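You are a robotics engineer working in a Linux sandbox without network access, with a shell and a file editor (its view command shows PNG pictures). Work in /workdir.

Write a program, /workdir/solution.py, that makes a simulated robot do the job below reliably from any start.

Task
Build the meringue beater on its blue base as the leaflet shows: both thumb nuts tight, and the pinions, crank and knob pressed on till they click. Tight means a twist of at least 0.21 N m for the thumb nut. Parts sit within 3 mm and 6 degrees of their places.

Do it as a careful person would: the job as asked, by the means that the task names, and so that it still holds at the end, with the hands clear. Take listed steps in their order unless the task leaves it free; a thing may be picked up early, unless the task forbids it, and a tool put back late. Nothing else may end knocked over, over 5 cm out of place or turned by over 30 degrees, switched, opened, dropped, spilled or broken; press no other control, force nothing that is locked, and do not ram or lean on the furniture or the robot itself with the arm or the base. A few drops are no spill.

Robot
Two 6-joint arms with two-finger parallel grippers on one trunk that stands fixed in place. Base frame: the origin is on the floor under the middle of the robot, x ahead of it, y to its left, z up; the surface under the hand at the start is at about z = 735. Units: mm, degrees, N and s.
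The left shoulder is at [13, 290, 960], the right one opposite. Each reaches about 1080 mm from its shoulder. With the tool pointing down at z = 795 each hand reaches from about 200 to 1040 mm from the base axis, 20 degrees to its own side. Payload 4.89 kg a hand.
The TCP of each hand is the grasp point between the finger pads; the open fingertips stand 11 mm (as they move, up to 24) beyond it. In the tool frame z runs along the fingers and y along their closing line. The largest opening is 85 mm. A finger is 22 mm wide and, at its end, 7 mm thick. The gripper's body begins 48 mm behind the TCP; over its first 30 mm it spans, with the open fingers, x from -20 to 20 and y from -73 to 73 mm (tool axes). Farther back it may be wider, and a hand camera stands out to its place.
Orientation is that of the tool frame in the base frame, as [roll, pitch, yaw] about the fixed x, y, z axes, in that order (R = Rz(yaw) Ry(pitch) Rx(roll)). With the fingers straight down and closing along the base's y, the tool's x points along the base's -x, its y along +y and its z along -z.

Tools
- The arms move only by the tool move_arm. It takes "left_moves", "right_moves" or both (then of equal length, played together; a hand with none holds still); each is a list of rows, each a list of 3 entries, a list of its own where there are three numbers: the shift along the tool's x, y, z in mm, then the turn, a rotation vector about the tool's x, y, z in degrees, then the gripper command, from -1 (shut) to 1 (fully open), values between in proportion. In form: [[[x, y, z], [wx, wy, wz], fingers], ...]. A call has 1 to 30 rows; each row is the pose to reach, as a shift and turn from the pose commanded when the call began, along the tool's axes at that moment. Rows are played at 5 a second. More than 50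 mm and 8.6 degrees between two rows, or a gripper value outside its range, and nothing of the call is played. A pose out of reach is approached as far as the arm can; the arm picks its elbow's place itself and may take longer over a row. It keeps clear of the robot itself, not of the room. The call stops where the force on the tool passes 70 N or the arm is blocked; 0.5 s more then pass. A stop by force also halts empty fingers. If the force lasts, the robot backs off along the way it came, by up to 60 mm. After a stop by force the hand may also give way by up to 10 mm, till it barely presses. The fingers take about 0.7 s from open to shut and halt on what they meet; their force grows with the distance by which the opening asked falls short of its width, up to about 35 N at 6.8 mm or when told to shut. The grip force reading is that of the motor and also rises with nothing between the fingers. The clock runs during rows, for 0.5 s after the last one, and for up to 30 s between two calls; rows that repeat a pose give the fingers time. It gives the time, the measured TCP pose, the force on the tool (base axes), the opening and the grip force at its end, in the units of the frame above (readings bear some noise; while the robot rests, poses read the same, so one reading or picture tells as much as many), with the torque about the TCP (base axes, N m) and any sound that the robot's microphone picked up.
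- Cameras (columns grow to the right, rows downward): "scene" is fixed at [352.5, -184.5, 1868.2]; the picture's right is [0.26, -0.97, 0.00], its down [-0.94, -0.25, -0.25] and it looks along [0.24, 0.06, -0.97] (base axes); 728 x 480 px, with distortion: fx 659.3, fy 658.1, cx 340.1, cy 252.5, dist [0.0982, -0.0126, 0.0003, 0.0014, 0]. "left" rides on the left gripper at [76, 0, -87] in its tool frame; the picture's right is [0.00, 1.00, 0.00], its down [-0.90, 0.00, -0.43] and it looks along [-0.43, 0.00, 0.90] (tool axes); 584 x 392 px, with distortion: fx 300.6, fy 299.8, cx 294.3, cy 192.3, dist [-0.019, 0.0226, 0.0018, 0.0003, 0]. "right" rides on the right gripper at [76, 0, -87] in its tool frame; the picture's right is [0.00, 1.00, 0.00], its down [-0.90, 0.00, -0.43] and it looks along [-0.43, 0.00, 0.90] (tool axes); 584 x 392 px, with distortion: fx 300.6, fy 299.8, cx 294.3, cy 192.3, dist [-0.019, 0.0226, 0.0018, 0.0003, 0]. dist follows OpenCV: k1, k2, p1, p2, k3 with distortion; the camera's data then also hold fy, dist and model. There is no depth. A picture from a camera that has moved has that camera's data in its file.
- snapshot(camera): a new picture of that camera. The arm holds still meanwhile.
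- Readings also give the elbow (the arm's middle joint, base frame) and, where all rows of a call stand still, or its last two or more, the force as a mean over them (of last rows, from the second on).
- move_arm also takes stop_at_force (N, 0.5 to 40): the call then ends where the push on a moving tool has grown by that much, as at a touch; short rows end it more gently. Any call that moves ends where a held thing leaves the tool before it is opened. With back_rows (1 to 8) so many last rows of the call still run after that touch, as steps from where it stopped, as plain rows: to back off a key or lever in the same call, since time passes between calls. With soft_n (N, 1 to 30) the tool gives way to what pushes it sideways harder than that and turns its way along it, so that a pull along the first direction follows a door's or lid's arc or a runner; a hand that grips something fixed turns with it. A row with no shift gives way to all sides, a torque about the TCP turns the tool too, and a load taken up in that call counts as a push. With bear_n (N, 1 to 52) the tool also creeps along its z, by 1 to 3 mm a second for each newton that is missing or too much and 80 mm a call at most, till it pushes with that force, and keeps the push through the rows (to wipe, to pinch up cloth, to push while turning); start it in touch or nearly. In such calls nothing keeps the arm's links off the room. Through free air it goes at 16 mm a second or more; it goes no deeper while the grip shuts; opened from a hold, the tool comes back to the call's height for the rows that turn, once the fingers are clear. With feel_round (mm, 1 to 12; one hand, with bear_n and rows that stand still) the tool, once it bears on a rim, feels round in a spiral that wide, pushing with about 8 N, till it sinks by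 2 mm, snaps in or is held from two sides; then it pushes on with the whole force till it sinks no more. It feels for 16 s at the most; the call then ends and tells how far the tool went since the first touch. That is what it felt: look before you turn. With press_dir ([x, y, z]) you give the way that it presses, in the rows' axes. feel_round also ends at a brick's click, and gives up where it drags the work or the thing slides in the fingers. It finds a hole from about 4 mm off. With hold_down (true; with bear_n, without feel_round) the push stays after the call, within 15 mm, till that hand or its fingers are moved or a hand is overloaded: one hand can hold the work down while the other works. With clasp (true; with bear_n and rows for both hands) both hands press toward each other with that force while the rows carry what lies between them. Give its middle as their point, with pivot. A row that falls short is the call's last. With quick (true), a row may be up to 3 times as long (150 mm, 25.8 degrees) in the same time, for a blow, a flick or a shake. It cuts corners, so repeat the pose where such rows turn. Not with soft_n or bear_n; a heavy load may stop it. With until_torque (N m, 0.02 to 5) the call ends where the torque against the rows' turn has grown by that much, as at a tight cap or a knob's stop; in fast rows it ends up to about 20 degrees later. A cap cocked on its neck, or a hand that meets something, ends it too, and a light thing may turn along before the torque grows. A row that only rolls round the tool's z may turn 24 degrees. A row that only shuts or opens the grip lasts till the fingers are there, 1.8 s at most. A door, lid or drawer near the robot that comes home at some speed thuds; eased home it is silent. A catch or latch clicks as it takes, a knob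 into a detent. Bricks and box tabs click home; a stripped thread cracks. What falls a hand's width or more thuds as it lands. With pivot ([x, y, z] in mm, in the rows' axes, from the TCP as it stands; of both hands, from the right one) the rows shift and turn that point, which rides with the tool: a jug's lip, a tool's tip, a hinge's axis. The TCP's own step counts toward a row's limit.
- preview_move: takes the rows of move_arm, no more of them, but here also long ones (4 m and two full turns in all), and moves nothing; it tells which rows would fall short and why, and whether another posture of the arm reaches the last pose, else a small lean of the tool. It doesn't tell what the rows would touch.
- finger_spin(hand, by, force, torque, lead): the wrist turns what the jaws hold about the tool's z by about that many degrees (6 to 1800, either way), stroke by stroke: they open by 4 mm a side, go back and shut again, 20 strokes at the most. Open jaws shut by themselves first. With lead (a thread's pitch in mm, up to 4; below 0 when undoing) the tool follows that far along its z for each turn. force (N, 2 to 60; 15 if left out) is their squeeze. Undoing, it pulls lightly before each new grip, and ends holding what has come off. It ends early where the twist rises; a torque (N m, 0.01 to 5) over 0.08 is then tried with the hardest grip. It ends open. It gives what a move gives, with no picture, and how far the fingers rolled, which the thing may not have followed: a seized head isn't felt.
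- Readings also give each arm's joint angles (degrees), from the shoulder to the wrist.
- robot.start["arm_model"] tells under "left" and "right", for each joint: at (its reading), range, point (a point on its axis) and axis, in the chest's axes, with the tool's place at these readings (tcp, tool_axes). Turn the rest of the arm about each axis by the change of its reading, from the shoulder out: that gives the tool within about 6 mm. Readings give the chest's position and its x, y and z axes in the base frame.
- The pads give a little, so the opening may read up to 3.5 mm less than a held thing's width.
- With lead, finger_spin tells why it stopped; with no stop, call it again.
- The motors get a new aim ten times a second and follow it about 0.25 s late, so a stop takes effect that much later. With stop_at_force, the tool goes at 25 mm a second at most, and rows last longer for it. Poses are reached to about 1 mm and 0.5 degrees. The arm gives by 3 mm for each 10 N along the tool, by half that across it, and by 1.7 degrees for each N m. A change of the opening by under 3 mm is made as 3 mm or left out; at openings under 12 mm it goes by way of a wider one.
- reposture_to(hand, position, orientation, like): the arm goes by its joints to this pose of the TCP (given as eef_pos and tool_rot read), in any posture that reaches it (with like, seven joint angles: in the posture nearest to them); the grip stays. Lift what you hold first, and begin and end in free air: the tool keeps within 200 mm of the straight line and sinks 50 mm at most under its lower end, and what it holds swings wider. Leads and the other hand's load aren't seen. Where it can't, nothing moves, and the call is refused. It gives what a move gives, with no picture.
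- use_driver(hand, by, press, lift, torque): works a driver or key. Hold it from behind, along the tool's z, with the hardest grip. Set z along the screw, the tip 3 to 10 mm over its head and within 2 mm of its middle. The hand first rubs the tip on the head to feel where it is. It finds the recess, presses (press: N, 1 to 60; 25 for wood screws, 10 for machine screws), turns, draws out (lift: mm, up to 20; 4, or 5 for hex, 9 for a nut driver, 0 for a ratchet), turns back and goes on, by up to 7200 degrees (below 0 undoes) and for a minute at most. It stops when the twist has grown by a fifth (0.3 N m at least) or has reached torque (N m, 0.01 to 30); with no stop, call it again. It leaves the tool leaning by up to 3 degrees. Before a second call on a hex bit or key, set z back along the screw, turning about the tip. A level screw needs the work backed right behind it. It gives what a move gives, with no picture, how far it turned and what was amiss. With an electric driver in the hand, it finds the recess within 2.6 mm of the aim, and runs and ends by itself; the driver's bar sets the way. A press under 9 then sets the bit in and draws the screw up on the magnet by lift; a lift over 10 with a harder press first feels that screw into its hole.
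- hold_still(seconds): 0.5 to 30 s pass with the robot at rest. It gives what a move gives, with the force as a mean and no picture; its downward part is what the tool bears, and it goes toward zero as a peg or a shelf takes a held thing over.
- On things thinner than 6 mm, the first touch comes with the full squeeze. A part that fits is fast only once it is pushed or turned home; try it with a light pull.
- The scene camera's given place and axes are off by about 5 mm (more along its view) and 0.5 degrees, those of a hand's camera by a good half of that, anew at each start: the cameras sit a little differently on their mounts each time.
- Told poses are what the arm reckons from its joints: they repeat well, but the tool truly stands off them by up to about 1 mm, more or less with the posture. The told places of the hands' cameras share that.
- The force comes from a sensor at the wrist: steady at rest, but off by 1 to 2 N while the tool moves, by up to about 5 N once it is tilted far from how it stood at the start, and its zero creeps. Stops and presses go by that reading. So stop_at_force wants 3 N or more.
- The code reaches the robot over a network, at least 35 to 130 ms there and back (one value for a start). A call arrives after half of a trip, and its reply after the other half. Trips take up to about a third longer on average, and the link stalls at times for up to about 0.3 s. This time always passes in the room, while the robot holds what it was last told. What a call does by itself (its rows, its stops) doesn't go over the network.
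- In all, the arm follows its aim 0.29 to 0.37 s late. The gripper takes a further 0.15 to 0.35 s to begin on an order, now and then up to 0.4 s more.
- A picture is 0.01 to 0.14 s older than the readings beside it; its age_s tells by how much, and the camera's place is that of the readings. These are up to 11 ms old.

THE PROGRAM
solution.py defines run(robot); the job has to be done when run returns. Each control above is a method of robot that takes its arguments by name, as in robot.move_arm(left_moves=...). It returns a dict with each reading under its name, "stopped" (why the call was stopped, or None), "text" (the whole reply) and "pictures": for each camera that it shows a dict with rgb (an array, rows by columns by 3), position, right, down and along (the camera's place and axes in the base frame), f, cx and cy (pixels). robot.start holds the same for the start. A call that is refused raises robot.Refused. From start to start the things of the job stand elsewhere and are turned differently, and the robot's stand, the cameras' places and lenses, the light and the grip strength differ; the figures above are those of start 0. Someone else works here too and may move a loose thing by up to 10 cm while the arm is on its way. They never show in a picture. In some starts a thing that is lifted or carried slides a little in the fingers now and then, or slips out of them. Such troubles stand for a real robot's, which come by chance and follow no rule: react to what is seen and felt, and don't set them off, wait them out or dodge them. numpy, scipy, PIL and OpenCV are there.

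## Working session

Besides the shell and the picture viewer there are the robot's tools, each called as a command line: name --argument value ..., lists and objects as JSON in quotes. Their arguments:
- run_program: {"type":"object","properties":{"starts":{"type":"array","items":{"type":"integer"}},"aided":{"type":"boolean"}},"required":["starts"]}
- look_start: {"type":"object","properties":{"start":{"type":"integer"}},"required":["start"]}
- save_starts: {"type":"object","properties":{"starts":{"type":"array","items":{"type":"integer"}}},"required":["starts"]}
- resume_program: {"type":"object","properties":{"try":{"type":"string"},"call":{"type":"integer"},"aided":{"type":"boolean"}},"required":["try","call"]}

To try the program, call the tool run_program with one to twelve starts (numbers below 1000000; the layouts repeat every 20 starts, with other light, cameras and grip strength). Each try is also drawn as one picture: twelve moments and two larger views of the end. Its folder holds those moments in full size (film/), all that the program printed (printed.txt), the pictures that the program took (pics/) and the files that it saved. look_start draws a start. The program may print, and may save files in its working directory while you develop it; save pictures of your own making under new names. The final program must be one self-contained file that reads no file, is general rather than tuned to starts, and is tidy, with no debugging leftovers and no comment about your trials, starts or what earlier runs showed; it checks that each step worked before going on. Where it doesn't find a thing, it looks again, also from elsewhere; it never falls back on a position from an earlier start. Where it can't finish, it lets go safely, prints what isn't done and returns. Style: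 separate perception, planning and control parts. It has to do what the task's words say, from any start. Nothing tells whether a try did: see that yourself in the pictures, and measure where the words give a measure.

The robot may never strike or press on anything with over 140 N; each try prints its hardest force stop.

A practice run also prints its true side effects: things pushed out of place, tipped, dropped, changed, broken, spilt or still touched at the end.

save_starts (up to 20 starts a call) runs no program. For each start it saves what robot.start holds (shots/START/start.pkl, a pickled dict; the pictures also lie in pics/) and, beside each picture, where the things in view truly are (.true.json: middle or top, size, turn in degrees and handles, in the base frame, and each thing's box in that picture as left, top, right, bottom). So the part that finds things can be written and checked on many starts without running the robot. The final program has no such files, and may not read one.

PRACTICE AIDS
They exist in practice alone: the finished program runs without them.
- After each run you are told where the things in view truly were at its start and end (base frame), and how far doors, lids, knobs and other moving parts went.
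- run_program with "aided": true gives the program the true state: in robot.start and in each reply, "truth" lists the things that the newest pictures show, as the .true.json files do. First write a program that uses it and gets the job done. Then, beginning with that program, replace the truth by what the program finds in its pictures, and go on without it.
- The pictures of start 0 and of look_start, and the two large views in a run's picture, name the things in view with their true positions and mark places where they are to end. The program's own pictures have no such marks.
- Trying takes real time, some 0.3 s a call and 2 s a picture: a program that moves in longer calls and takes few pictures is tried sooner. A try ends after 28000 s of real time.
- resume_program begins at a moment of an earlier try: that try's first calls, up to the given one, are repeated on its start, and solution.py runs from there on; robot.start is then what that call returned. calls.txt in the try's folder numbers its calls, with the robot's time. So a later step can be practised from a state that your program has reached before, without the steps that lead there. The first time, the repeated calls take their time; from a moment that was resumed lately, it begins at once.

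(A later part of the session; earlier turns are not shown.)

```bash
cd /workdir && cat src/37_scene.py src/45_moves.py
```

```text
# ----------------------------------------------------------------------------
# Perception, part 4: keeping track of where everything is
# ----------------------------------------------------------------------------

SEARCH_ORDER = (LEAFLET, BASE, DECK, RACK, SEAL, GEAR, BRIDGE, JAR, NUT, PINION, WHISK, CRANK, BLOCK, KNOB)
MOVED_BY = 110.0            # someone may move a thing this far


class Scene:
    """What is believed about the bench and the things on it."""

    def __init__(self):
        self.bench = Bench(*WHOLE_AREA)
        self.bodies = []
        self.built = {}             # the body that fills each step so far
        self.beater_lost = False
        self.floor = BENCH_Z        # the height that the arms stay above
        self.shunned = []           # tool poses at which something has just gone wrong
        self.fallen = set()         # the kinds of which a part has fallen

    def all(self, kind):
        return [body for body in self.bodies if body.kind is kind]

    def lacks(self, kind):
        return len(self.all(kind)) < kind.count

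    def others(self, body):
        carrier = BRIDGE_REST if body.kind is BRIDGE else None
        return [other for other in self.bodies if other is not body and other.kind is not carrier]

    @property
    def base(self):
        return self.all(BASE)[0]

    @property
    def beater(self):
        return [self.base, *self.built.values()]

    def unknown_height(self):
        """The height of the tallest thing that has not been found."""
        return max([kind.shape.bounds[1][2] for kind in (BASE, JAR, WHISK, RACK) if self.lacks(kind)] + [0])

    def put(self, body, T):
        """Notes that a body has been seen on the bench at T."""
        body.pose, body.built_in = T, body.kind is BASE
        if body not in self.bodies:
            self.bodies.append(body)
        if body.kind is BRIDGE and T[2, 3] > BENCH_Z + 10 and BRIDGE not in self.fallen:
            self.bodies = [other for other in self.bodies if other.kind is not BRIDGE_REST]
            self.bodies.append(Body(BRIDGE_REST, T @ shift(z=-16)))

    def surer_than(self, kind):
        """The bodies that cannot be a lacking thing of this kind, mistaken for a less distinct part."""
        later = () if kind in self.fallen else SEARCH_ORDER[SEARCH_ORDER.index(kind) + 1:]
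        return [body for body in self.bodies if not (body.loose and body.kind in later)]

    def discover(self, body, T):
        """Notes a new body at T, and forgets what it has been mistaken for."""
        self.put(body, T)
        surer = self.surer_than(body.kind)
        self.bodies = [other for other in self.bodies if other in surer or not overlaps(other, [body])]

    def drop(self, body):
        """Notes that a body has fallen, with a first guess at its pose."""
        rest = max(body.kind.rests, key=lambda rest: rest.pose[2, :3] @ body.pose[2, :3])
        self.fallen.add(body.kind)
        self.put(body, shift(*body.middle[:2], BENCH_Z) @ rest.pose)

    def forget(self, body):
        if body.loose:
            self.bodies.remove(body)

    def build_in(self, step, body):
        body.built_in, self.built[step.name] = True, body

    def take_out(self, step):
        self.built.pop(step.name).built_in = False

    def move_beater(self, motion):
        for body in self.beater:
            body.pose = motion @ body.pose

    def seat(self, step):
        """The pose that a step's part has in the beater as it stands."""
        T = self.base.pose @ shift(*step.seat)
        if step.host:
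            T[:2, 3] = apply(self.built[step.host].pose, np.subtract(step.seat, STEP_NAMED[step.host].seat))[:2]
        return T

    def overview(self, pictures, low, high, known):
        """The pictures laid over an area, with the known bodies left out."""
        low = np.clip(low, self.bench.low, self.bench.high - MOVED_BY)
        overview = Overview(pictures, low, np.clip(high, low + MOVED_BY, self.bench.high))
        if not self.lacks(LEAFLET):
            overview.confine(self.bench)
        for body in known:
            overview.hide(body)
        return overview

    def detect(self, overview, kind, others):
        return (detect_fallen if kind in self.fallen else detect)(overview, kind, others)


def find_near(scene, body, pictures, others):
    """The pose at which the pictures show a body on the bench near its last place, or None."""
    for reach in body.kind.shape.size / 2 + np.array([MOVED_BY, 30]):
        overview = scene.overview(pictures, body.middle[:2] - reach, body.middle[:2] + reach, others)
        for score, T in scene.detect(overview, body.kind, others):
            if score >= body.kind.leniency * body.kind.sure and not overlaps(Body(body.kind, T), others):
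                return T
    return None


def refit_loose(scene, body, picture, earlier):
    """The small motion that brings a loose body onto a new picture, or None if it is not there."""
    kind, others = body.kind, scene.others(body)
    motion = fit([body], [picture] + earlier, resting_freedom(kind, body.pose), others)
    T = motion @ body.pose
    T = fit([Body(kind, T)], [picture], np.array([0.5, 0.5, 0.5, 0.1, 0.1, 0.5]), others, (3, 2, 1.5)) @ T
    return motion if support(kind, T, [picture], others) > support(kind, body.pose, earlier, others) / 2 else None


def track_beater(scene, pictures, enough=0.3):
    """Fits the beater to the pictures. Returns whether enough of its edges show that it is there."""
    base = scene.base
    scene.move_beater(shift(*base.pose[:2, 3], BENCH_Z) @ turn(z=heading(base.pose)) @ inverse(base.pose))
    loose = [body for body in scene.bodies if body not in scene.beater]
    firm = [body for body in scene.beater if body.kind in (BASE, DECK, BRIDGE)]
    rest = [body for body in scene.bodies if body not in firm]
    motion = fit(firm, pictures, np.array([2, 2, 0.6, 0.05, 0.05, 1.5]), rest, reaches=(6, 4, 3, 2, 1.5, 1.5))
    moved = [Body(body.kind, motion @ body.pose) for body in scene.beater]
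    backing = max(support(body.kind, body.pose, pictures, [b for b in moved if b is not body] + loose)
                  for body in moved if body.kind in (BASE, DECK, BRIDGE, NUT))
    if backing >= enough:
        scene.move_beater(motion)
    return backing >= enough


def find_beater(scene, pictures):
    """Finds the beater anew after it has been moved. Returns whether that worked."""
    base = scene.base
    loose = [body for body in scene.bodies if body not in scene.beater]
    reach = MOVED_BY + base.kind.shape.size / 2
    overview = scene.overview(pictures, base.middle[:2] - reach, base.middle[:2] + reach, loose)
    for _, T in detect(overview, BASE, loose)[:3]:
        turned = heading(T) - heading(base.pose)
        motion = T @ turn(z=wrap(turned, 180) - turned) @ inverse(base.pose)
        scene.move_beater(motion)
        if track_beater(scene, pictures, 0.4):
            return True
        scene.move_beater(inverse(motion))
    return False


def refit_built(scene, body, pictures, freedom):
    """The pose that the pictures give for a part in the beater."""
    others, T = scene.others(body), body.pose
    centre = apply(T, (0, 0, 118 if body.kind is WHISK else body.kind.shape.middle[2]))
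    if body.kind.round and body.kind.rests[0].period:
        T = search(body.kind, T, pictures, others, 1.5, np.arange(0, body.kind.rests[0].period, 3))[0]
    return fit([Body(body.kind, T)], pictures, freedom, others, centre=centre) @ T


def refit_host(scene, step, pictures):
    """Fits the part on which a step's part is centred, taking it to stand level on its own seat."""
    body = scene.built[step.host]
    body.pose = shift(*body.pose[:2, 3], scene.seat(STEP_NAMED[step.host])[2, 3]) @ turn(z=heading(body.pose))
    if body.kind is CRANK and len(pictures) > 1:
        body.pose = search(CRANK, body.pose, pictures, scene.others(body), 1.5, spins=np.arange(0, 360, 3))[0]
    body.pose = refit_built(scene, body, pictures, np.array([1, 1, 0.3, 0.3, 0.3, 6 if body.kind is CRANK else 0.5]))


def find_seat(scene, step, pictures):
    """Brings the beater, and in it the place for a step's part, up to date. Returns whether it is there."""
    before = scene.seat(step)
    if not track_beater(scene, pictures):
        return False
    if step.host and step.name not in scene.built:
        refit_host(scene, step, pictures)
    change, sight = (scene.seat(step) - before)[:3, 3], unit(before[:3, 3] - pictures[0].eye)
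    if len(pictures) == 1 and sight[2] > -0.7 and norm(change) < 4:     # one flat view tells little about distance
        scene.move_beater(shift(*(-(change @ sight) * sight)))
    return True


def shows_built(scene, step, pictures):
    """Whether the pictures show a step's part on the beater. Where they do, its pose is brought up to date."""
    body = scene.built[step.name]
    before, body.pose = body.pose, refit_built(scene, body, pictures, np.array([1, 1, 2, 1, 1, 2]))
    others = scene.others(body)
    if min(support(body.kind, body.pose, pictures, others), colour_share(body.kind, body.pose, pictures, others)) > 0.2:
        return True
    body.pose = before
    return False


def sits_well(scene, step, slack):
    """Whether a step's part is in its place, at most `slack` too high."""
    T = scene.built[step.name].pose
    x, y, z = (T - scene.seat(step))[:3, 3]
    return np.hypot(x, y) < 4 and -4.5 < z < slack and tilt(T) < 6


def seen_in_hand(picture, kind, held, grip_point):
    """The pose in the tool frame of a held part. It changes only where the picture clearly shows
    that the part has slid or swung between the pads."""
    T, across = picture.tool @ held, picture.tool[:3, 1]
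    centre, down = apply(T, grip_point), -unit(UP - across * across[2])
    slides = np.array([a * down + b * np.cross(down, across) for a in np.arange(-3, 10.1, 0.5) for b in range(-5, 6)])
    far = [shift(*(way * down)) @ T for way in (12, 18)]
    swung = [about(centre, turn(*(angle * across))) @ T for angle in (-20, -14, -9, -5, 5, 9, 14, 20)]
    options = [(support(kind, T, [picture]) + 0.08, T)]
    for poses, play, doubt in (([T], (0.05, 0.01), 0), (far, (1.0, 0.5), 0.08), (swung, (0.05, 1.5), 0.15)):
        guesses = []
        for guess in poses:
            scores = edge_scores(picture, kind, guess, (), slides, 0.8, 300)[0] - 0.01 * norm(slides)
            guesses.append((scores.max(), shift(*slides[scores.argmax()]) @ guess))
        guess = max(guesses, key=lambda option: option[0])[1]
        fitted = fit([Body(kind, guess)], [picture], np.array([0.8, 0.2, 0.8, *play, 0.05]),
                     reaches=(3, 2, 1.5, 1.5), axes=picture.tool[:3, :3], centre=centre) @ guess
        if apply(inverse(picture.tool) @ fitted, kind.shape.skin)[:, 2].min() < fingertip(picture.opening):
            options.append((support(kind, fitted, [picture]) - doubt, fitted))
    return inverse(picture.tool) @ max(options, key=lambda option: option[0])[1]
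# ----------------------------------------------------------------------------
# Planning, part 2: which hand takes a part how, and where it is set down between
# ----------------------------------------------------------------------------

REGRIP_COST = 7.0
AWKWARD = 8.0               # the cost of a stance with hardly any room or reach to spare


@dataclass(eq=False)
class Spot:
    """A pose for a part, and the height from which it is lowered there."""
    pose: np.ndarray
    rise: float = 20.0
    seat: bool = False
    risk: float = 0.0
    settled: np.ndarray = None      # the pose that it falls into, where that is another one
    margin: float = 0.3             # the fingers stay this far above the bench; more where they have to come back


@dataclass(eq=False)
class Move:
    """One carry of a part."""
    cost: float
    body: Body
    arm: Arm
    grip: Grip
    pick: np.ndarray
    spot: Spot


def cheapest(moves):
    return min((move for move in moves if move and np.isfinite(move.cost)), key=lambda move: move.cost, default=None)


def stance(scene, arm, body, spot, grip, ignore=()):
    """The cost and the tool pose of the best way to hold a part at a spot, or (inf, None)."""
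    spins = np.arange(0, 360, 15) if body.kind.round or grip.width == 0 else (0,)
    tools = np.array([spot.pose @ turn(z=spin) for spin in spins]) @ inverse(grip.held)
    lifted = [shift(z=spot.rise * t) @ tools for t in (0.5, 1)]
    usable = arm.reaches(arm.coordinates(tools)) & arm.reaches(arm.coordinates(lifted[1])) & (tools[:, 2, 2] < -0.4)
    tools, lifted = tools[usable], [poses[usable] for poses in lifted]
    if not len(tools):
        return np.inf, None
    ignore = [body, *ignore]
    ways = [(tools @ shift(z=-back), grip.opening) for back in (STRAIGHT / 2, STRAIGHT)]
    ways += [(arm.nearest(tools @ shift(z=-back)), grip.opening) for back in (2 * STRAIGHT, BACK_OFF)]
    ways += [(tools @ shift(z=fingertip(grip.width) - fingertip(grip.opening)), grip.opening), (tools, grip.width)]
    ways += [(poses, grip.width) for poses in lifted]
    found = np.array([gaps(scene, arm, poses, opening, ignore) for poses, opening in ways])
    things, bench = found[:, 0].min(0), found[:, 1].min(0)
    costs = (arm.effort(arm.coordinates(lifted[1])) + np.degrees(np.arccos(-tools[:, 2, 2].clip(-1, 1))) / 25
             + 8 * np.maximum(1 - things / 14, 0) ** 2 + np.maximum(1 - things / FAR, 0) + distrust(scene, tools))
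    costs[(things < 0.5) | (bench < spot.margin)] = np.inf
    if not np.isfinite(costs).any():
        return np.inf, None
    return costs.min() + spot.seat * grip.lean / 12, tools[costs.argmin()]


def lifts_freely(scene, body, ignore=()):
    """Whether no loose part lies on a body, or stands where it would be brushed on the way up."""
    heights = np.r_[6, 12, np.arange(20, 150, 8)]
    points = spread(np.array([shift(z=height) for height in heights]), load_balls(body.kind, body.pose))
    others = [b for b in scene.bodies if b is not body and b not in ignore and b.loose]
    return (gaps_to(others, points, np.zeros(points.shape[1])) > np.where(heights < 20, 0, 4)).all()


def free_places(scene, body, count=3):
    """Roomy points of the bench, within easy reach of both hands and apart from each other."""
    grid = np.array([(x, y, BENCH_Z) for x in np.arange(360, 900, 20.0) for y in np.arange(-420, 421, 20.0)])
    columns = grid[:, None] + np.outer([4, 12, 20, 50, 120], UP)
    room = scene.bench.to_edge(grid) - 30
    for other in scene.bodies:
        if other is not body:
            room = np.minimum(room, other.distance(columns.reshape(-1, 3)).reshape(len(grid), -1).min(1))
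    low, high = body.kind.shape.bounds
    room = room - (high - low)[:2].max() / 2
    merit = np.where(room > 25, np.minimum(room, 90) - 0.12 * norm(grid[:, :2] - (560, 0)), -np.inf)
    places = []
    while len(places) < count and np.isfinite(merit.max()):
        places.append(grid[merit.argmax()])
        merit[norm(grid - places[-1]) < 150] = -np.inf
    return places


def bench_spots(scene, body):
    """Where and how a part could be set down to be taken anew."""
    spots, shape = [], body.kind.shape
    tumbles = body.kind.tumbles if body.kind in scene.fallen else []
    rests = [rest for rest in body.kind.rests + tumbles if rest.risk is not None]
    for place, rest, angle in product(free_places(scene, body), rests, (0, 90, 180, 270)):
        for tip in rest.tips:
            if angle and body.kind.round and tilt(rest.pose) + abs(tip) < 10:
                continue
            settled = shift(*place) @ turn(z=angle) @ rest.pose
            raised = shift(z=-apply(turn(x=tip), shape.skin)[:, 2].min()) @ turn(x=tip)
            spots.append(Spot(settled @ raised, risk=rest.risk, settled=settled if tip else None, margin=0.7))
    return spots


def next_move(scene, arms, body, seat, aside=False, ignore=()):
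    """The first carry of the cheapest series that brings a part to its seat, or None.
    With `aside`, that first carry ends on the bench."""
    if not lifts_freely(scene, body, ignore):
        return None
    kind, here = body.kind, Spot(body.pose)
    holds = list(product(arms, kind.grips + (kind.turning if kind in scene.fallen else [])))

    def table(spot):
        return np.array([np.inf if spot.seat and grip not in kind.grips
                         else stance(scene, arm, body, spot, grip, ignore)[0] + grip.risk / 2 for arm, grip in holds])

    if table(here).min() > AWKWARD:
        holds += [(arm, form) for arm, grip in product(arms, kind.grips + kind.turning) for form in grip.cramped()
                  if np.isfinite(stance(scene, arm, body, here, form, ignore)[0])]
    picks = table(here)
    if not np.isfinite(picks).any():
        return None
    spots, tables, onward = [seat], [table(seat)], np.zeros(1)
    if aside or (picks + tables[0]).min() > REGRIP_COST + 4:
        spots += bench_spots(scene, body)
        tables += [table(spot) for spot in spots[1:]]
        leaving = [t if spot.settled is None else table(Spot(spot.settled)) for t, spot in zip(tables, spots)]
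        carries = (np.array(leaving)[:, None] + np.array(tables)).min(2)
        carries += np.array([REGRIP_COST + spot.risk for spot in spots])[:, None]
        onward = np.r_[0, np.full(len(spots) - 1, 1000.0 if aside else np.inf)]
        for _ in range(3):
            onward = np.minimum(onward, (carries + onward).min(1))
        if aside:
            onward[0] = np.inf
    costs = picks + np.array(tables) + onward[:, None]
    if not np.isfinite(costs).any():
        return None
    spot, hold = np.unravel_index(costs.argmin(), costs.shape)
    arm, grip = holds[hold]
    return Move(costs.min(), body, arm, grip, stance(scene, arm, body, here, grip, ignore)[1], spots[spot])


def blocker(scene, arms, body, seat):
    """The loose part that has to be moved before this one can be brought to its seat, or None."""
    near = [other for other in scene.bodies if other is not body and other.loose]
    near.sort(key=lambda other: other.distance(apply(body.pose, body.kind.shape.skin)).min())
    for count in range(1, 4):
        if next_move(scene, arms, body, seat, ignore=near[:count]):
            return near[count - 1]
    return None


def move_aside(scene, arms, body):
    """A carry that takes a part to a free place on the bench, or None."""
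    step = next(step for step in STEPS if step.kind is body.kind)
    return next_move(scene, arms, body, Spot(scene.base.pose @ shift(*step.seat), step.rise, seat=True), aside=True)


def plan_drag(scene, arms, body):
    """A slide of a flat part, under the shut fingertips, to a place with room round it; or None."""
    others, moves = [other for other in scene.bodies if other is not body], []
    for arm in arms if body.kind.drag else ():
        cost, tool = stance(scene, arm, body, Spot(body.pose), body.kind.drag)
        for distance, angle in product((30, 50, 80, 120), range(0, 360, 20)) if tool is not None else ():
            path = np.array([shift(*apply(turn(z=angle), (way, 0, 0))) for way in np.linspace(0, distance, 13)])
            points = spread(path, load_balls(body.kind, body.pose))
            free = gaps_to(others, points, np.zeros(points.shape[1]))
            if (free.min() > min(free[0], 3) - 0.5 and free[-1] > 15 and scene.bench.to_edge(points).min() > 30
                    and gaps(scene, arm, path @ tool, 0, [body])[0].min() > 1):
                moves.append(Move(cost + distance / 20 - min(free[-1], 40) / 5, body, arm, body.kind.drag, tool,
                                  Spot(path[-1] @ body.pose, rise=0)))
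    return cheapest(moves)


def plan_step(scene, arms, step):
    """The next carry toward a step of the leaflet, or None."""
    seat = Spot(scene.seat(step), step.rise, seat=True)
    parts = [body for body in scene.all(step.kind) if body.loose]
    blockers = filter(None, (blocker(scene, arms, body, seat) for body in parts))
    return (cheapest(next_move(scene, arms, body, seat) for body in parts)
            or cheapest(move_aside(scene, arms, body) for body in blockers)
            or cheapest(plan_drag(scene, arms, body) for body in parts))


def hemmed_in(scene, arms):
    """The parts that would be hard to take once the beater has grown beside them."""
    result = []
    for body in scene.bodies:
        turns = [index for index, step in enumerate(STEPS) if step.kind is body.kind]
        if turns and norm((body.middle - scene.base.middle)[:2]) < 220:
            later = copy(scene)
            later.bodies = [other for other in scene.bodies if not other.loose]
            later.bodies += [Body(step.kind, scene.base.pose @ shift(*step.seat)) for step in STEPS[:turns[-1]]]
            if all(stance(later, arm, body, Spot(body.pose), grip)[0] > AWKWARD
                   for arm, grip in product(arms, body.kind.grips)):
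                result.append(body)
    return result


def out_of_reach(arms, base):
    """How far the base's pose puts the farthest press or turn beyond the reach of an upright hand."""
    tools = np.array([base @ shift(*step.seat) @ shift(z=step.rise + 2) @ inverse(grip.held)
                      for step in STEPS for grip in (step.press, step.screw) if grip])
    return np.min([norm(arm.coordinates(tools)[:, 1:3]) - arm.STRETCH for arm in arms], axis=0).max()


def tow_goal(scene, arms):
    """The nearest pose of the base in which all of the beater is within reach."""
    for distance, angle in product(range(4, 150, 2), (0, 15, -15, 30, -30, 45, -45)):
        goal = shift(*apply(turn(z=angle), (-distance, 0, 0))) @ scene.base.pose
        if out_of_reach(arms, goal) < -4:
            break
    return goal


def plan_tow(scene, arms, goal):
    """A pull on the post that is farthest from its place at the goal, or on the leading one; or None."""
    base, moves = scene.base, []
    for arm, grip in product(arms, BASE.grips):
        post, tool = apply(base.pose, grip.point), base.pose @ inverse(grip.held)
        way = (apply(goal, grip.point) - post) * (1, 1, 0)
        spot = Spot(shift(*way) @ base.pose, rise=0)
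        if norm(way) > 3.5 and gaps(scene, arm, tool[None], grip.opening)[0] > 2:
            cost = sum(stance(scene, arm, base, end, grip, scene.beater)[0] for end in (Spot(base.pose), spot))
            merit = norm(way) + 0.1 * (post - base.middle) @ unit(way) + 8 * abs(tool[:3, 1] @ unit(way))
            moves.append(Move(cost - merit, base, arm, grip, tool, spot))
    return cheapest(moves)


def plan_hold(scene, arms, step, choice):
    """The best of the given grips on a part that is on the beater, with its arm and tool pose; or None."""
    body, moves = scene.built[step.name], []
    spot = Spot(shift(*body.pose[:3, 3]) @ turn(z=heading(body.pose)), rise=5, seat=True)
    for arm, grip in product(arms, choice):
        cost, tool = stance(scene, arm, body, spot, grip, [scene.built.get(step.host)])
        moves.append(Move(cost + grip.risk, body, arm, grip, tool, spot))
    return cheapest(moves)
```

```bash
cd /workdir && for r in 019_start104 019_start112 030_start225 032_start236; do echo == $r; grep -n -A14 "CARRY bridge" runs/$r/log.txt | cut -c1-190 | head -40; done | head -c 12000
```

```text
== 019_start104
110: 502.5 CARRY bridge R lean 0 cost 11 from [ 615.8 -299. ] to seat
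111- 512.5    p61 detect bridge 1.84/0.93@615,-299 1.20/0.53@617,-294 1.04/0.45@615,-298
112- 516.9    p62 refit [-0.1  0.4 -0.2] [0.  0.1 0. ] [ 603.7 -300.    16. ] h-83.9 t0.1
113- 523.9   took bridge lean 0 r [ 615.  -298.1  770.4] w47.5 F[ 0.1 -0.7  0.5] load [ 603.6 -299.6   15.9] h-83.9 t0.1
114- 528.7    HEARD thud
115- 528.7    STOP stopped in row 10 (right hand): the held thing left the tool; the commanded pose is now the measured one 
116- 528.7 TROUBLE the bridge slipped out of the fingers
117- 528.7 recover
118- 528.7   let go r [ 688.9 -143.   992. ] w0.0 F[-0.5 -0.6  0.1] load [ 677.2 -143.8  237.6] h-88.3 t0.4
119- 536.9    p64 detect bridge 1.41/0.80@678,-171 1.06/0.44@682,-169 0.94/0.35@678,-170
120- 544.2    p66 detect bridge 1.40/0.78@679,-171 0.96/0.35@687,-173 0.93/0.33@680,-172
121- 554.1    p68 detect bridge 1.42/0.78@678,-171 0.95/0.36@676,-168 0.93/0.31@686,-174
122: 554.1 CARRY bridge R lean 15 cost 17 from [ 678.1 -170.8] to seat
123- 569.1    p70 detect bridge 1.41/0.77@678,-171 0.96/0.33@686,-173 0.83/0.24@685,-174
124- 574.8    p71 refit [ 0.5 -0.5 -0.2] [ 0.  -0.   0.3] [ 688.2 -164.4   16. ] h124.2 t0.0
125- 582.2 TROUBLE the fingers missed the bridge
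126- 582.2 recover
127: 587.2 CARRY bridge R lean 15 cost 21 from [ 679.  -171.5] to seat
128- 604.1    p73 detect bridge 1.87/0.93@658,-189 1.41/0.59@661,-191 1.05/0.47@659,-190
129- 604.1 TROUBLE the bridge cannot be taken that way
130- 604.1 recover
131- 612.5    p75 detect bridge 1.86/0.93@659,-190 1.34/0.55@659,-190 1.04/0.47@660,-190
132- 623.7    p77 detect bridge 1.85/0.92@658,-190 1.35/0.57@659,-190 1.05/0.47@659,-190
133- 634.8    p79 detect bridge 1.86/0.93@659,-190 1.29/0.51@659,-190 1.05/0.48@659,-190
134- 646.0    p81 detect bridge 1.87/0.93@659,-190 1.32/0.54@658,-190 1.05/0.48@659,-190
135- 657.1    p83 detect bridge 1.86/0.93@658,-190 1.33/0.55@658,-190 1.05/0.48@659,-190
136- 668.3    p85 detect bridge 1.86/0.93@659,-190 1.31/0.52@658,-190 1.05/0.48@659,-190
137- 668.3 TROUBLE the bridge cannot be found or taken
138- 668.3 recover
139- 680.2    p87 detect bridge 1.84/0.92@658,-190 1.21/0.44@657,-190 1.02/0.45@659,-190
140- 693.0    p89 detect bridge 1.87/0.93@658,-190 1.16/0.40@658,-190 1.02/0.45@659,-190
141- 706.0    p91 detect bridge 1.84/0.92@658,-190 1.21/0.45@657,-190 1.02/0.44@659,-190
== 019_start112
108: 492.8 CARRY bridge R lean 0 cost 10 from [ 614.8 -290. ] to seat
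109- 502.8    p61 detect bridge 1.83/0.93@615,-290 1.15/0.49@617,-284 1.05/0.46@614,-289
110- 507.7    p62 refit [ 0.1  0.1 -0.1] [ 0. -0.  0.] [ 603.1 -289.1   16.1] h-92.7 t0.1
111- 515.3   took bridge lean 0 r [ 614.5 -289.   770.1] w47.5 F[-0.6 -0.3  0.5] load [ 603.2 -289.    16. ] h-92.7 t0.0
112- 519.3    STOP stopped in row 6 (right hand): the held thing left the tool; the commanded pose is now the measured one 
113- 519.3 TROUBLE the bridge slipped out of the fingers
114- 519.3 recover
115- 519.3   let go r [ 629.5 -264.9  990.4] w11.5 F[-0.5 -0.3  0.1] load [ 617.8 -265.   236.4] h-92.2 t0.4
116- 531.1    p64 detect bridge 1.84/0.92@660,-284 1.44/0.66@656,-287 0.91/0.34@657,-274
117- 539.8    p66 detect bridge 1.85/0.93@660,-285 1.51/0.69@659,-281 0.97/0.39@656,-278
118- 550.9    p68 detect bridge 1.85/0.93@660,-285 1.49/0.64@658,-289 0.92/0.38@654,-302
119- 561.1    p70 detect bridge 1.85/0.93@660,-285 1.47/0.62@657,-282 0.93/0.39@654,-301
120- 568.7    p72 detect bridge 1.88/0.93@660,-284 1.43/0.63@659,-289 0.93/0.40@654,-301
121- 578.7    p74 detect bridge 1.87/0.93@660,-284 1.45/0.64@659,-287 0.93/0.39@654,-301
122- 588.9    p76 detect bridge 1.87/0.94@660,-284 1.43/0.63@659,-290 0.93/0.39@654,-300
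== 030_start225
149: 903.2 CARRY bridge R lean 0 cost 11 from [ 781.2 -339.6] to seat
150- 916.8    p96 detect bridge 1.78/0.93@781,-340t0 1.13/0.48@784,-335t0 1.05/0.47@781,-339t0
151- 923.6    p97 refit [-0.   0.3  0.3] [-0.  0.  0.] [ 769.4 -339.6   16.6] h-90.0 t0.1
152- 931.4    shut 47.6
153- 931.4   took bridge lean 0 r [ 781.1 -339.4  771.8] w47.6 F[-0.4 -0.7  0.4] load [ 769.3 -339.3   16.8] h-90.0 t0.1
154- 939.3    HEARD thud
155- 939.3    STOP stopped in row 16 (right hand): the held thing left the tool; the commanded pose is now the measured one 
156- 939.3 TROUBLE the bridge slipped out of the fingers
157- 939.3 recover
158- 939.3   let go r [813.2 -86.3 975.2] w7.6 F[-0.4 -0.5  0.2] load [801.5 -87.7 220.4] h-82.7 t0.2
159- 951.2    p99 detect bridge 1.82/0.92@685,-109t0
160- 967.4    p101 detect bridge 1.78/0.92@685,-110t0
161- 983.4    p103 detect bridge 1.81/0.92@685,-109t0
162- 983.4   located bridge [ 696.3 -108.4    0.7] h94.6 t0.1 
163: 983.4 CARRY bridge R lean 0 cost 29 from [ 684.7 -109.3] to [540. 160.   0.] h90.0 t0.0
164-1008.6    p105 detect bridge 1.81/0.92@684,-109t0
165-1008.6   located bridge [ 696.1 -108.3    0.7] h94.6 t0.1 
166-1020.7    p106 refit [0.  0.1 0.3] [ 0.  -0.1  0. ] [ 696.1 -108.3    0.7] h94.6 t0.1
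167-1028.1    shut 26.0
168-1028.1   took bridge lean 0 r [ 703.  -195.9  761. ] w26.0 F[-0.6 -0.3  0.5] load [ 696.2 -108.2    1. ] h94.6 t0.1
169-1036.1    p107 in hand [-0.7 -0.3 -0.7] [ 0.  0. -0.] sup 0.40
170-1041.3    touch short 5.0 r [539.6  71.9 761.4] w25.6 F[-0.5 -0.2  0.6] load [539.8 160.4   2.2] h90.0 t0.2
171-1041.3   let go r [539.6  71.9 761.4] w25.6 F[-0.5 -0.2  0.6] load [539.8 160.4   2.2] h90.0 t0.2
172:1046.4 CARRY bridge R lean 0 cost 11 from [528.3 160.1] to seat
173-1062.1    p109 detect bridge 1.81/0.92@535,162t0
174-1062.1   located bridge [546.6 160.7   0.6] h85.3 t0.1 
175-1072.2    p110 refit [ 0.  -0.1  0.3] [ 0. -0. -0.] [546.6 160.7   0.6] h85.3 t0.1
176-1079.7    shut 47.6
177-1079.7   took bridge lean 0 r [535.6 160.9 759. ] w47.6 F[ 0.2 -0.9  2.9] load [546.6 160.6   0.9] h85.3 t0.1
178-1092.4    p111 seat True [-0.3 -0.3 -1.7] base [806.1 -86.2  -0.8] h-82.5 t0.0 
179-1095.0    p112 seat True [-0.1  0.   0.1] base [805.9 -86.1  -0.8] h-82.6 t0.1 
180-1101.1    touch short 5.8 r [818.1 -84.2 925. ] w47.6 F[-0.6 -0.4  0.8] load [806.5 -86.3 167.1] h-82.8 t0.4
181-1101.1   let go r [818.1 -84.2 925. ] w47.6 F[-0.6 -0.4  0.8] load [806.5 -86.3 167.1] h-82.8 t0.4
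182-1106.6   p113 seated bridge True [ 0.3 -0.4  0.8] tilt 0.6 yaw 0.0 sup 0.85 col 0.62 
183-1106.6 CARRY nut R lean 0 cost 8 from [ 648.1 -388.6] to seat
184-1121.1    p115 detect nut 1.48/0.69@648,-388t0 0.10/0.09@588,-262t0 0.07/0.02@662,-322t0
185-1127.6    p116 refit [-0.1 -0.1  0.2] [-0.  0. -3.] [ 648.  -388.2    0.2] h-1.8 t0.0
186-1134.9    shut 27.6
== 032_start236
161: 769.1 CARRY bridge R lean 0 cost 10 from [ 727.9 -366. ] to seat
162- 779.3    p85 detect bridge 1.86/0.93@728,-366t0 1.26/0.55@729,-363t0 1.04/0.45@727,-365t0
163- 784.5    p86 refit [-0.1  0.5 -0.2] [-0.  0.  0.] [ 715.9 -366.8   16. ] h-83.7 t0.1
164- 792.1    shut 47.7
165- 792.1   took bridge lean 0 r [ 727.7 -365.1  770.3] w47.7 F[-0.2  0.7  0.7] load [ 715.8 -366.3   15.8] h-83.7 t0.1
166- 798.1    STOP stopped in row 10 (right hand): the held thing left the tool; the commanded pose is now the measured one 
167- 798.1 TROUBLE the bridge slipped out of the fingers
168- 798.1 recover
169- 798.1   let go r [ 583.8 -166.   934.1] w0.0 F[-0.6  0.8 -0.4] load [ 572.2 -165.6  179.6] h-90.2 t0.3
170- 810.2    p88 detect bridge 1.64/0.91@525,-164t0
171- 821.2    p90 detect bridge 1.87/0.94@525,-164t0
172- 832.3    p92 detect bridge 1.87/0.94@525,-164t0
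173- 832.3   located bridge [ 536.6 -164.2    0.3] h88.5 t0.0 
174: 832.3 CARRY bridge R lean 0 cost 10 from [ 524.9 -163.8] to seat
175- 845.0    p94 detect bridge 1.87/0.94@525,-164t0
176- 845.0   located bridge [ 536.5 -164.3    0. ] h88.5 t0.0 
177- 851.5    p95 refit [ 0.1  0.3 -0. ] [ 0. -0.  0.] [ 536.5 -164.3    0. ] h88.5 t0.0
178- 859.3    shut 47.7
179- 859.3   took bridge lean 0 r [ 524.9 -164.4  757.4] w47.7 F[-0.9  0.1  0.2] load [ 536.7 -164.     0. ] h88.5 t0.0
180- 871.1    p96 seat True [-0.1 -0.5 -1.5] base [775.1 -82.4  -2. ] h-89.6 t0.0 
181- 873.3    p97 seat True [-0.1  0.1  0.1] base [774.9 -82.3  -1.9] h-90.0 t0.1 
182- 878.7    touch short 5.9 r [786.8 -81.9 923.3] w47.7 F[-0.1  0.7  0.7] load [775.1 -82.5 166. ] h-90.1 t0.1
183- 878.7   let go r [786.8 -81.9 923.3] w47.7 F[-0.1  0.7  0.7] load [775.1 -82.5 166. ] h-90.1 t0.1
184- 883.8   p98 seated bridge True [0.2 0.2 0.6] tilt 0.7 yaw 0.2 sup 0.88 col 0.60 
185- 883.8 CARRY nut R lean 0 cost 7 from [ 596.6 -384.6] to seat
186- 896.5    p100 detect nut 1.39/0.72@596,-384t0 0.04/0.03@569,-383t0 0.03/0.02@618,-323t0
187- 903.4    p101 refit [-0.2 -0.1  0.1] [-0.   0.  -1.6] [ 596.3 -384.4    0.2] h-1.3 t0.0
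188- 910.2    shut 27.5
```

```bash
cd /workdir && cat src/40_planning.py
```

```text
# ----------------------------------------------------------------------------
# Planning, part 1: what an arm reaches and what it would touch
# ----------------------------------------------------------------------------

ROW_SHIFT, ROW_TURN = 46.0, 8.0
FAR = 60.0                  # gaps wider than this all count the same
TRAVEL_HEIGHT = 235.0       # an empty hand's long ways pass this far above the bench
CARRY_HEIGHT = 60.0         # and a load's this far, just clear of the small parts
RAISE = np.array([0, 0, 1, 0, 0, 0])        # the arm's coordinate that only lifts the tool
BACK_OFF = 60.0             # the hand waits this far back along its fingers
STRAIGHT = 20.0             # and covers so much of that way exactly along them
TRUNK = np.array([130.0, 330.0, 905.0])     # how far the robot's body reaches ahead, aside and up


class Arm:
    """An arm's kinematics. Its six coordinates are the azimuth of its plane, the wrist's radius and
    height in that plane, the tool's elevation in the plane and sway out of it, and the tool's roll."""

    UPPER_ARM, FOREARM, OFFSET, WRIST, HAND, STRETCH = 425.0, 392.0, 134.0, 100.0, 242.0, 811.0
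    RADII = np.r_[62.0, 62, 66, 66, 66, 66, 68, 56, 54, 54, 54, 56, 60, 70, 56]

    def __init__(self, side):
        self.side = side
        self.root = np.array([60.0, 420.0 * side, 960.0])

    @staticmethod
    def axes(azimuth, elevation):
        """Outward along the plane, across it, and along the middle link of the wrist."""
        out = np.stack([np.cos(azimuth), np.sin(azimuth), np.zeros_like(azimuth)], -1)
        return out, np.cross(UP, out), np.cos(elevation)[:, None] * out + np.sin(elevation)[:, None] * UP

    def coordinates(self, tools):
        x, z = tools[:, :3, 0], tools[:, :3, 2]
        d = tools[:, :3, 3] - self.HAND * z - self.root
        azimuth = np.arctan2(d[:, 1], d[:, 0]) + np.arcsin(self.side * self.OFFSET / np.maximum(norm(d[:, :2]), 135))
        elevation = np.arctan2(z[:, 0] * np.cos(azimuth) + z[:, 1] * np.sin(azimuth), -z[:, 2])
        out, across, link = self.axes(azimuth, elevation)
        wrist = d - self.WRIST * link
        sway = np.arcsin(np.clip((z * across).sum(1), -1, 1))
        roll = np.arctan2((x * np.cross(z, link)).sum(1), -(x * link).sum(1))
        return np.c_[np.degrees(azimuth), (wrist * out).sum(1), wrist[:, 2], np.degrees([elevation, sway, roll]).T]

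    def tools(self, q):
        out, across, link = self.axes(np.radians(q[:, 0]), np.radians(q[:, 3]))
        sway, roll = np.radians(q[:, 4:5]), np.radians(q[:, 5:6])
        z = np.cos(sway) * np.cross(across, link) + np.sin(sway) * across
        x = np.sin(roll) * np.cross(z, link) - np.cos(roll) * link
        tools = np.tile(np.eye(4), (len(q), 1, 1))
        tools[:, :3, :3] = np.stack([x, np.cross(z, x), z], -1)
        tools[:, :3, 3] = (self.root + q[:, 1:2] * out + q[:, 2:3] * UP - self.side * self.OFFSET * across
                           + self.WRIST * link + self.HAND * z)
        return tools

    def reaches(self, q, leeway=0.0):
        """Which postures are within the arm's limits. Those on the way may use some of the margin."""
        stretch = np.hypot(q[:, 1], q[:, 2])
        angles = np.c_[-self.side * q[:, 0] - 55, -56 - q[:, 3], q[:, 3] - 85, np.abs(q[:, 4:]) - (58, 168)]
        return ((stretch <= self.STRETCH + 1.5 + leeway) & (stretch > 240 - 3 * leeway) & (q[:, 1] > 60 - 3 * leeway)
                & (angles < leeway).all(1))

    def effort(self, q):
        """How awkward postures are."""
        stretch = np.hypot(q[:, 1], q[:, 2])
        return (np.maximum(stretch - 760, 0) / 40 + stretch / 1000 + (q[:, 5] / 150) ** 4
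                + np.maximum(-q[:, 3], 0) / 40 + np.abs(q[:, 4]) / 60)

    def balls(self, q):
        """The middles of balls, of sizes RADII, that cover the wrist and the forearm."""
        out, across, link = self.axes(np.radians(q[:, 0]), np.radians(q[:, 3]))
        stretch = np.hypot(q[:, 1], q[:, 2])
        cosine = (self.UPPER_ARM ** 2 + stretch ** 2 - self.FOREARM ** 2) / (2 * self.UPPER_ARM * stretch)
        rise = (np.arctan2(q[:, 2], q[:, 1]) + np.arccos(np.clip(cosine, -1, 1)))[:, None]
        elbow = self.root + self.UPPER_ARM * (np.cos(rise) * out + np.sin(rise) * UP)
        first = self.root + q[:, 1:2] * out + q[:, 2:3] * UP
        second = first - self.side * self.OFFSET * across
        third = second + self.WRIST * link
        links = [(third, second, 2), (second, first, 4), (first, elbow, 7)]
        ends = np.stack([elbow, first + 0.08 * (first - elbow)], 1)
        return np.concatenate([np.linspace(*link, axis=1, endpoint=False) for link in links] + [ends], 1)

    def drawn_in(self, q):
        """The postures with the wrist drawn in as far as the arm's length demands."""
        radius = np.minimum(q[:, 1], np.sqrt(np.maximum(self.STRETCH ** 2 - q[:, 2] ** 2, 0)))
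        return np.c_[q[:, 0], radius, q[:, 2:]]

    def nearest(self, tools):
        """The tool pose, or poses, drawn in likewise."""
        return self.tools(self.drawn_in(self.coordinates(tools.reshape(-1, 4, 4)))).reshape(tools.shape)

    def backed_off(self, tools):
        return self.nearest(tools @ shift(z=-BACK_OFF))


@lru_cache(maxsize=None)
def hand_balls(opening):
    """Balls (x, y, z, radius) in the tool frame that cover the gripper and its camera."""
    y, tip = opening / 2, fingertip(opening)
    finger = [(x, y + t, tip - back, 0) for x in np.linspace(-PAD_WIDTH / 2, PAD_WIDTH / 2, 5)
              for t in (0, PAD_THICKNESS) for back in (0, 6, 14, 24, PAD_LENGTH)]
    finger += [(0, y + 6.5, tip - back, 7.5) for back in (13, 21, 29)]
    finger += [(0, y + 17, tip - 47, 18), (0, y / 2 + 30, -60, 25), (0, 45, -84, 31), (0, 15, -70, 27)]
    body = [(0, 0, -108, 45), (0, 0, -150, 48), (0, 0, -195, 50), (82, 0, -100, 30), (50, 0, -112, 23),
            (-42, 0, -102, 31)]
    return np.vstack([finger, np.array(finger) * (1, -1, 1, 1), body])


def load_balls(kind, held):
    """The same for a thing that is held."""
    skin = kind.shape.skin[::len(kind.shape.skin) // 260 + 1]
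    return np.c_[apply(held, skin), np.zeros(len(skin))]


def spread(tools, balls):
    return np.einsum('pij,nj->pni', tools[:, :3, :3], balls[:, :3]) + tools[:, None, :3, 3]


def gaps_to(bodies, points, radii):
    """For each row of balls, the least gap between them and the bodies."""
    flat, sizes = points.reshape(-1, 3), np.tile(radii, len(points))
    least = np.full(len(flat), FAR)
    for body in bodies:
        corners = apply(body.pose, body.kind.shape.corners)
        outside = np.maximum(corners.min(0) - flat, flat - corners.max(0)).max(1)
        near = np.flatnonzero(outside - sizes < least)
        if len(near):
            least[near] = np.minimum(least[near], body.distance(flat[near]) - sizes[near])
    return least.reshape(len(points), -1).min(1)


def gaps(scene, arm, tools, opening, ignore=(), leeway=0.0):
    """At each tool pose, the arm's gap to things, walls and trunk, and to the bench; -FAR out of reach."""
    q = arm.coordinates(tools)
    ok = arm.reaches(q, leeway)
    things, bench = np.full(len(q), -FAR), np.full(len(q), -FAR)
    if ok.any():
        balls = hand_balls(round(opening))
        points = np.concatenate([spread(tools[ok], balls), arm.balls(q[ok])], 1)
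        radii = np.r_[balls[:, 3], arm.RADII]
        to_trunk = norm(np.maximum(np.where((0, 1, 0), np.abs(points), points) - TRUNK, 0))
        things[ok] = np.minimum(gaps_to([b for b in scene.bodies if b not in ignore], points, radii),
                                (np.minimum(scene.bench.to_walls(points), to_trunk) - radii).min(1))
        bench[ok] = (points[..., 2] - radii).min(1) - scene.floor
    return things, bench


def distrust(scene, tools):
    """A cost for tool poses that are like those at which something has just gone wrong."""
    costs = np.zeros(len(tools))
    for T in scene.shunned:
        costs += 5 * ((np.abs(tools - T)[:, :3, :3].max((1, 2)) < 0.35) & (norm((tools - T)[:, :3, 3]) < 130))
    return costs


def load_gaps(scene, tools, load, held):
    """At each tool pose, a held body's gap to the other things and the bench."""
    points = spread(tools, load_balls(load.kind, held))
    others = [body for body in scene.bodies if body is not load]
    return np.minimum(gaps_to(others, points, np.zeros(points.shape[1])), points[..., 2].min(1) - BENCH_Z)


class Router:
    """Finds ways for an arm with its jaws at an opening, and with what they hold."""

    def __init__(self, scene, arm, opening, load=None, held=None):
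        self.scene, self.arm, self.opening, self.load, self.held = scene, arm, opening, load, held
        self.balls = np.vstack([hand_balls(round(opening))] + ([load_balls(load.kind, held)] if load else []))

    def underside(self, tools):
        """How far the lowest point of the hand or its load is above the bench."""
        return (spread(tools, self.balls)[..., 2] - self.balls[:, 3]).min(1) - BENCH_Z

    def clearance(self, tools):
        free = np.minimum(*gaps(self.scene, self.arm, tools, self.opening, [self.load], leeway=5))
        return np.minimum(free, load_gaps(self.scene, tools, self.load, self.held)) if self.load else free

    def harm(self, tools):
        """How bad a fall of the load would be: worse from high up, and near the beater or the bench's edge."""
        below = np.c_[(tools @ self.held)[:, :2, 3], np.full(len(tools), BENCH_Z)]
        room = np.minimum(self.scene.base.distance(below), self.scene.bench.to_edge(below))
        return self.underside(tools) / 40 * (3 - 2 * ramp(room, 30, 130))

    def at_height(self, q, height):
        return q + (height - self.underside(self.arm.tools(q[None]))) * RAISE

    def lift_off(self, tool):
        """The pose just above a tool pose, a little aside if need be, from which the load rises clear of things."""
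        def merit(way):
            column = np.array([shift(*(way + height * UP)) @ tool for height in range(0, 170, 12)])
            return min(self.clearance(self.arm.nearest(column)).min(), 5) - norm(way[:2]) / 10

        return self.arm.nearest(shift(*max([20 * UP, *rings((5, 20), (10, 20))], key=merit)) @ tool)

    def high_ways(self, start, goal):
        """Ways that rise, cross and sink, each as an extra cost and its corner postures."""
        ends = np.array([start, goal])
        (first, last), lowest = self.arm.coordinates(ends), self.underside(ends)
        long_way = norm((goal - start)[:2, 3]) > 160
        tops = (TRAVEL_HEIGHT, 280, 330) + ((190, 140) if long_way else (0, lowest.max(), lowest.max() + 50, 190))
        return [(100 * (long_way and top < TRAVEL_HEIGHT),
                 [first, self.at_height(first, max(top, lowest[0])), self.at_height(last, max(top, lowest[1])), last])
                for top in tops]

    def low_ways(self, start, goal):
        """Ways that turn the load and carry it close above the bench, up to a roomy place beside the goal."""
        aside = [(*(start - goal)[:2, 3], 0), *rings((170, 0), (220, 0))]
        places = np.array([shift(*way) @ goal for way in aside])
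        level = CARRY_HEIGHT + self.scene.unknown_height()
        room = np.minimum(self.clearance(places), self.clearance(shift(z=level - self.underside(places)[0]) @ places))
        costs = 5 * self.harm(places) + norm((places - start)[:, :2, 3]) / 18 + norm(np.array(aside)) / 7 - room / 2
        first, last = self.arm.coordinates(np.array([start, goal]))
        return [(0, [first, self.at_height(first, max(top, self.underside(start[None])[0])),
                     self.at_height(place, top), place, last])
                for place in [last, *self.arm.coordinates(places[np.argsort(costs)[:4]])]
                for top in (level, level + 40, level + 100)]

    @staticmethod
    def detours(ways):
        """The same ways, but the arm swings before it stretches, or after, instead of doing both at once."""
        return [(extra, [first, a, a + (b - a) * (swing, 1 - swing, 0.5, 0.5, 0.5, 0.5), b, *rest])
                for extra, (first, a, b, *rest) in ways for swing in (0, 1)]

    def pace(self, corners, goal):
        """The cost of a way, its tool poses and the row at which each is reached; None if it is not free."""
        q = np.vstack([np.linspace(a, b, int(np.abs((b - a) / (0.7, 8, 8, 2, 2, 4)).max()) + 2)
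                       for a, b in zip(corners, corners[1:])])
        tools = self.arm.tools(self.arm.drawn_in(q))
        free = self.clearance(tools)
        gone = norm((tools - tools[0])[:, :3, 3]) - 25
        needed = np.where(gone < 0, free[0], np.minimum(free[0] + gone / 2, free[-1])) - 1
        if free[-1] <= 0 or (free < np.minimum(needed, 3)).any():
            return None
        steps = np.linalg.inv(tools[:-1]) @ tools[1:]
        room = np.minimum(minimum_filter1d(free, 5), 12 + norm((tools - goal)[:, :3, 3]))
        stride = np.clip(6 + 0.9 * room[1:], 6, ROW_SHIFT)
        spans = np.maximum(norm(steps[:, :3, 3]) / stride,
                           np.degrees(Rotation.from_matrix(steps[:, :3, :3]).magnitude()) / ROW_TURN)
        weights = 1 + (self.harm(tools) + 12 * ramp(-free, -30, -10) if self.load else 2 * (free < 15))
        return spans @ weights[1:], tools, np.r_[0, np.cumsum(spans + 1e-6)]

    def rows(self, start, goal):
        """Rows that lead from one tool pose to another, slowly where they pass close to something; or None."""
        ways = self.high_ways(start, goal) + (self.low_ways(start, goal) if self.load else [])
        for choice in (ways + self.detours(ways[:1]), self.detours(ways[1:])):
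            paced = [(extra, way) for extra, corners in choice for way in [self.pace(corners, goal)] if way]
            if paced:
                break
        else:
            return None
        _, (_, tools, clock) = min(paced, key=lambda option: option[0] + option[1][0])
        at = np.interp(np.linspace(0, clock[-1], int(clock[-1]) + 2)[1:-1], clock, np.arange(len(clock)))
        return [blend(tools[int(i)], tools[int(i) + 1], i % 1) for i in at] + [goal]


def viewpoints(scene, arm, point, distance, marks=None, ignore=()):
    """Tool poses, the best first, from which the open hand's camera sees a point and the marks round it."""
    azimuth = np.degrees(np.arctan2(*(point - arm.root)[1::-1]))
    sight = (turn(y=10) @ NOMINAL_MOUNT)[:3, 2]
    options = [(lean + 2 * sway, farther, turn(z=azimuth) @ turn(sway * arm.side, -lean) @ turn(z=roll) @ turn(y=180))
               for lean, sway, farther, roll in product((0, 15, 30), (0, 20), (1, 1.3, 1.7), range(-150, 151, 30))]
    tools = np.array([shift(*point) @ T @ shift(*(-sight * distance * farther - NOMINAL_MOUNT[:3, 3]))
                      for _, farther, T in options])
    free = np.min([gaps(scene, arm, tools, opening) for opening in (0, FULL_OPENING / 2, FULL_OPENING)], axis=(0, 1))
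    costs = (np.array([lean / 20 + 4 * (farther - 1) for lean, farther, _ in options])
             + arm.effort(arm.coordinates(tools)) + np.maximum(30 - free, 0) / 8 + distrust(scene, tools))
    chosen = [i for i in np.argsort(costs) if free[i] > 12][:24]
    marks = point[None] if marks is None else marks
    others = [body for body in scene.bodies if body not in ignore]
    for i in chosen:
        costs[i] += 12 * (1 - in_sight((tools[i] @ NOMINAL_MOUNT)[:3, 3], marks, others).mean())
    return [(costs[i], tools[i]) for i in sorted(chosen, key=lambda i: costs[i])]
```

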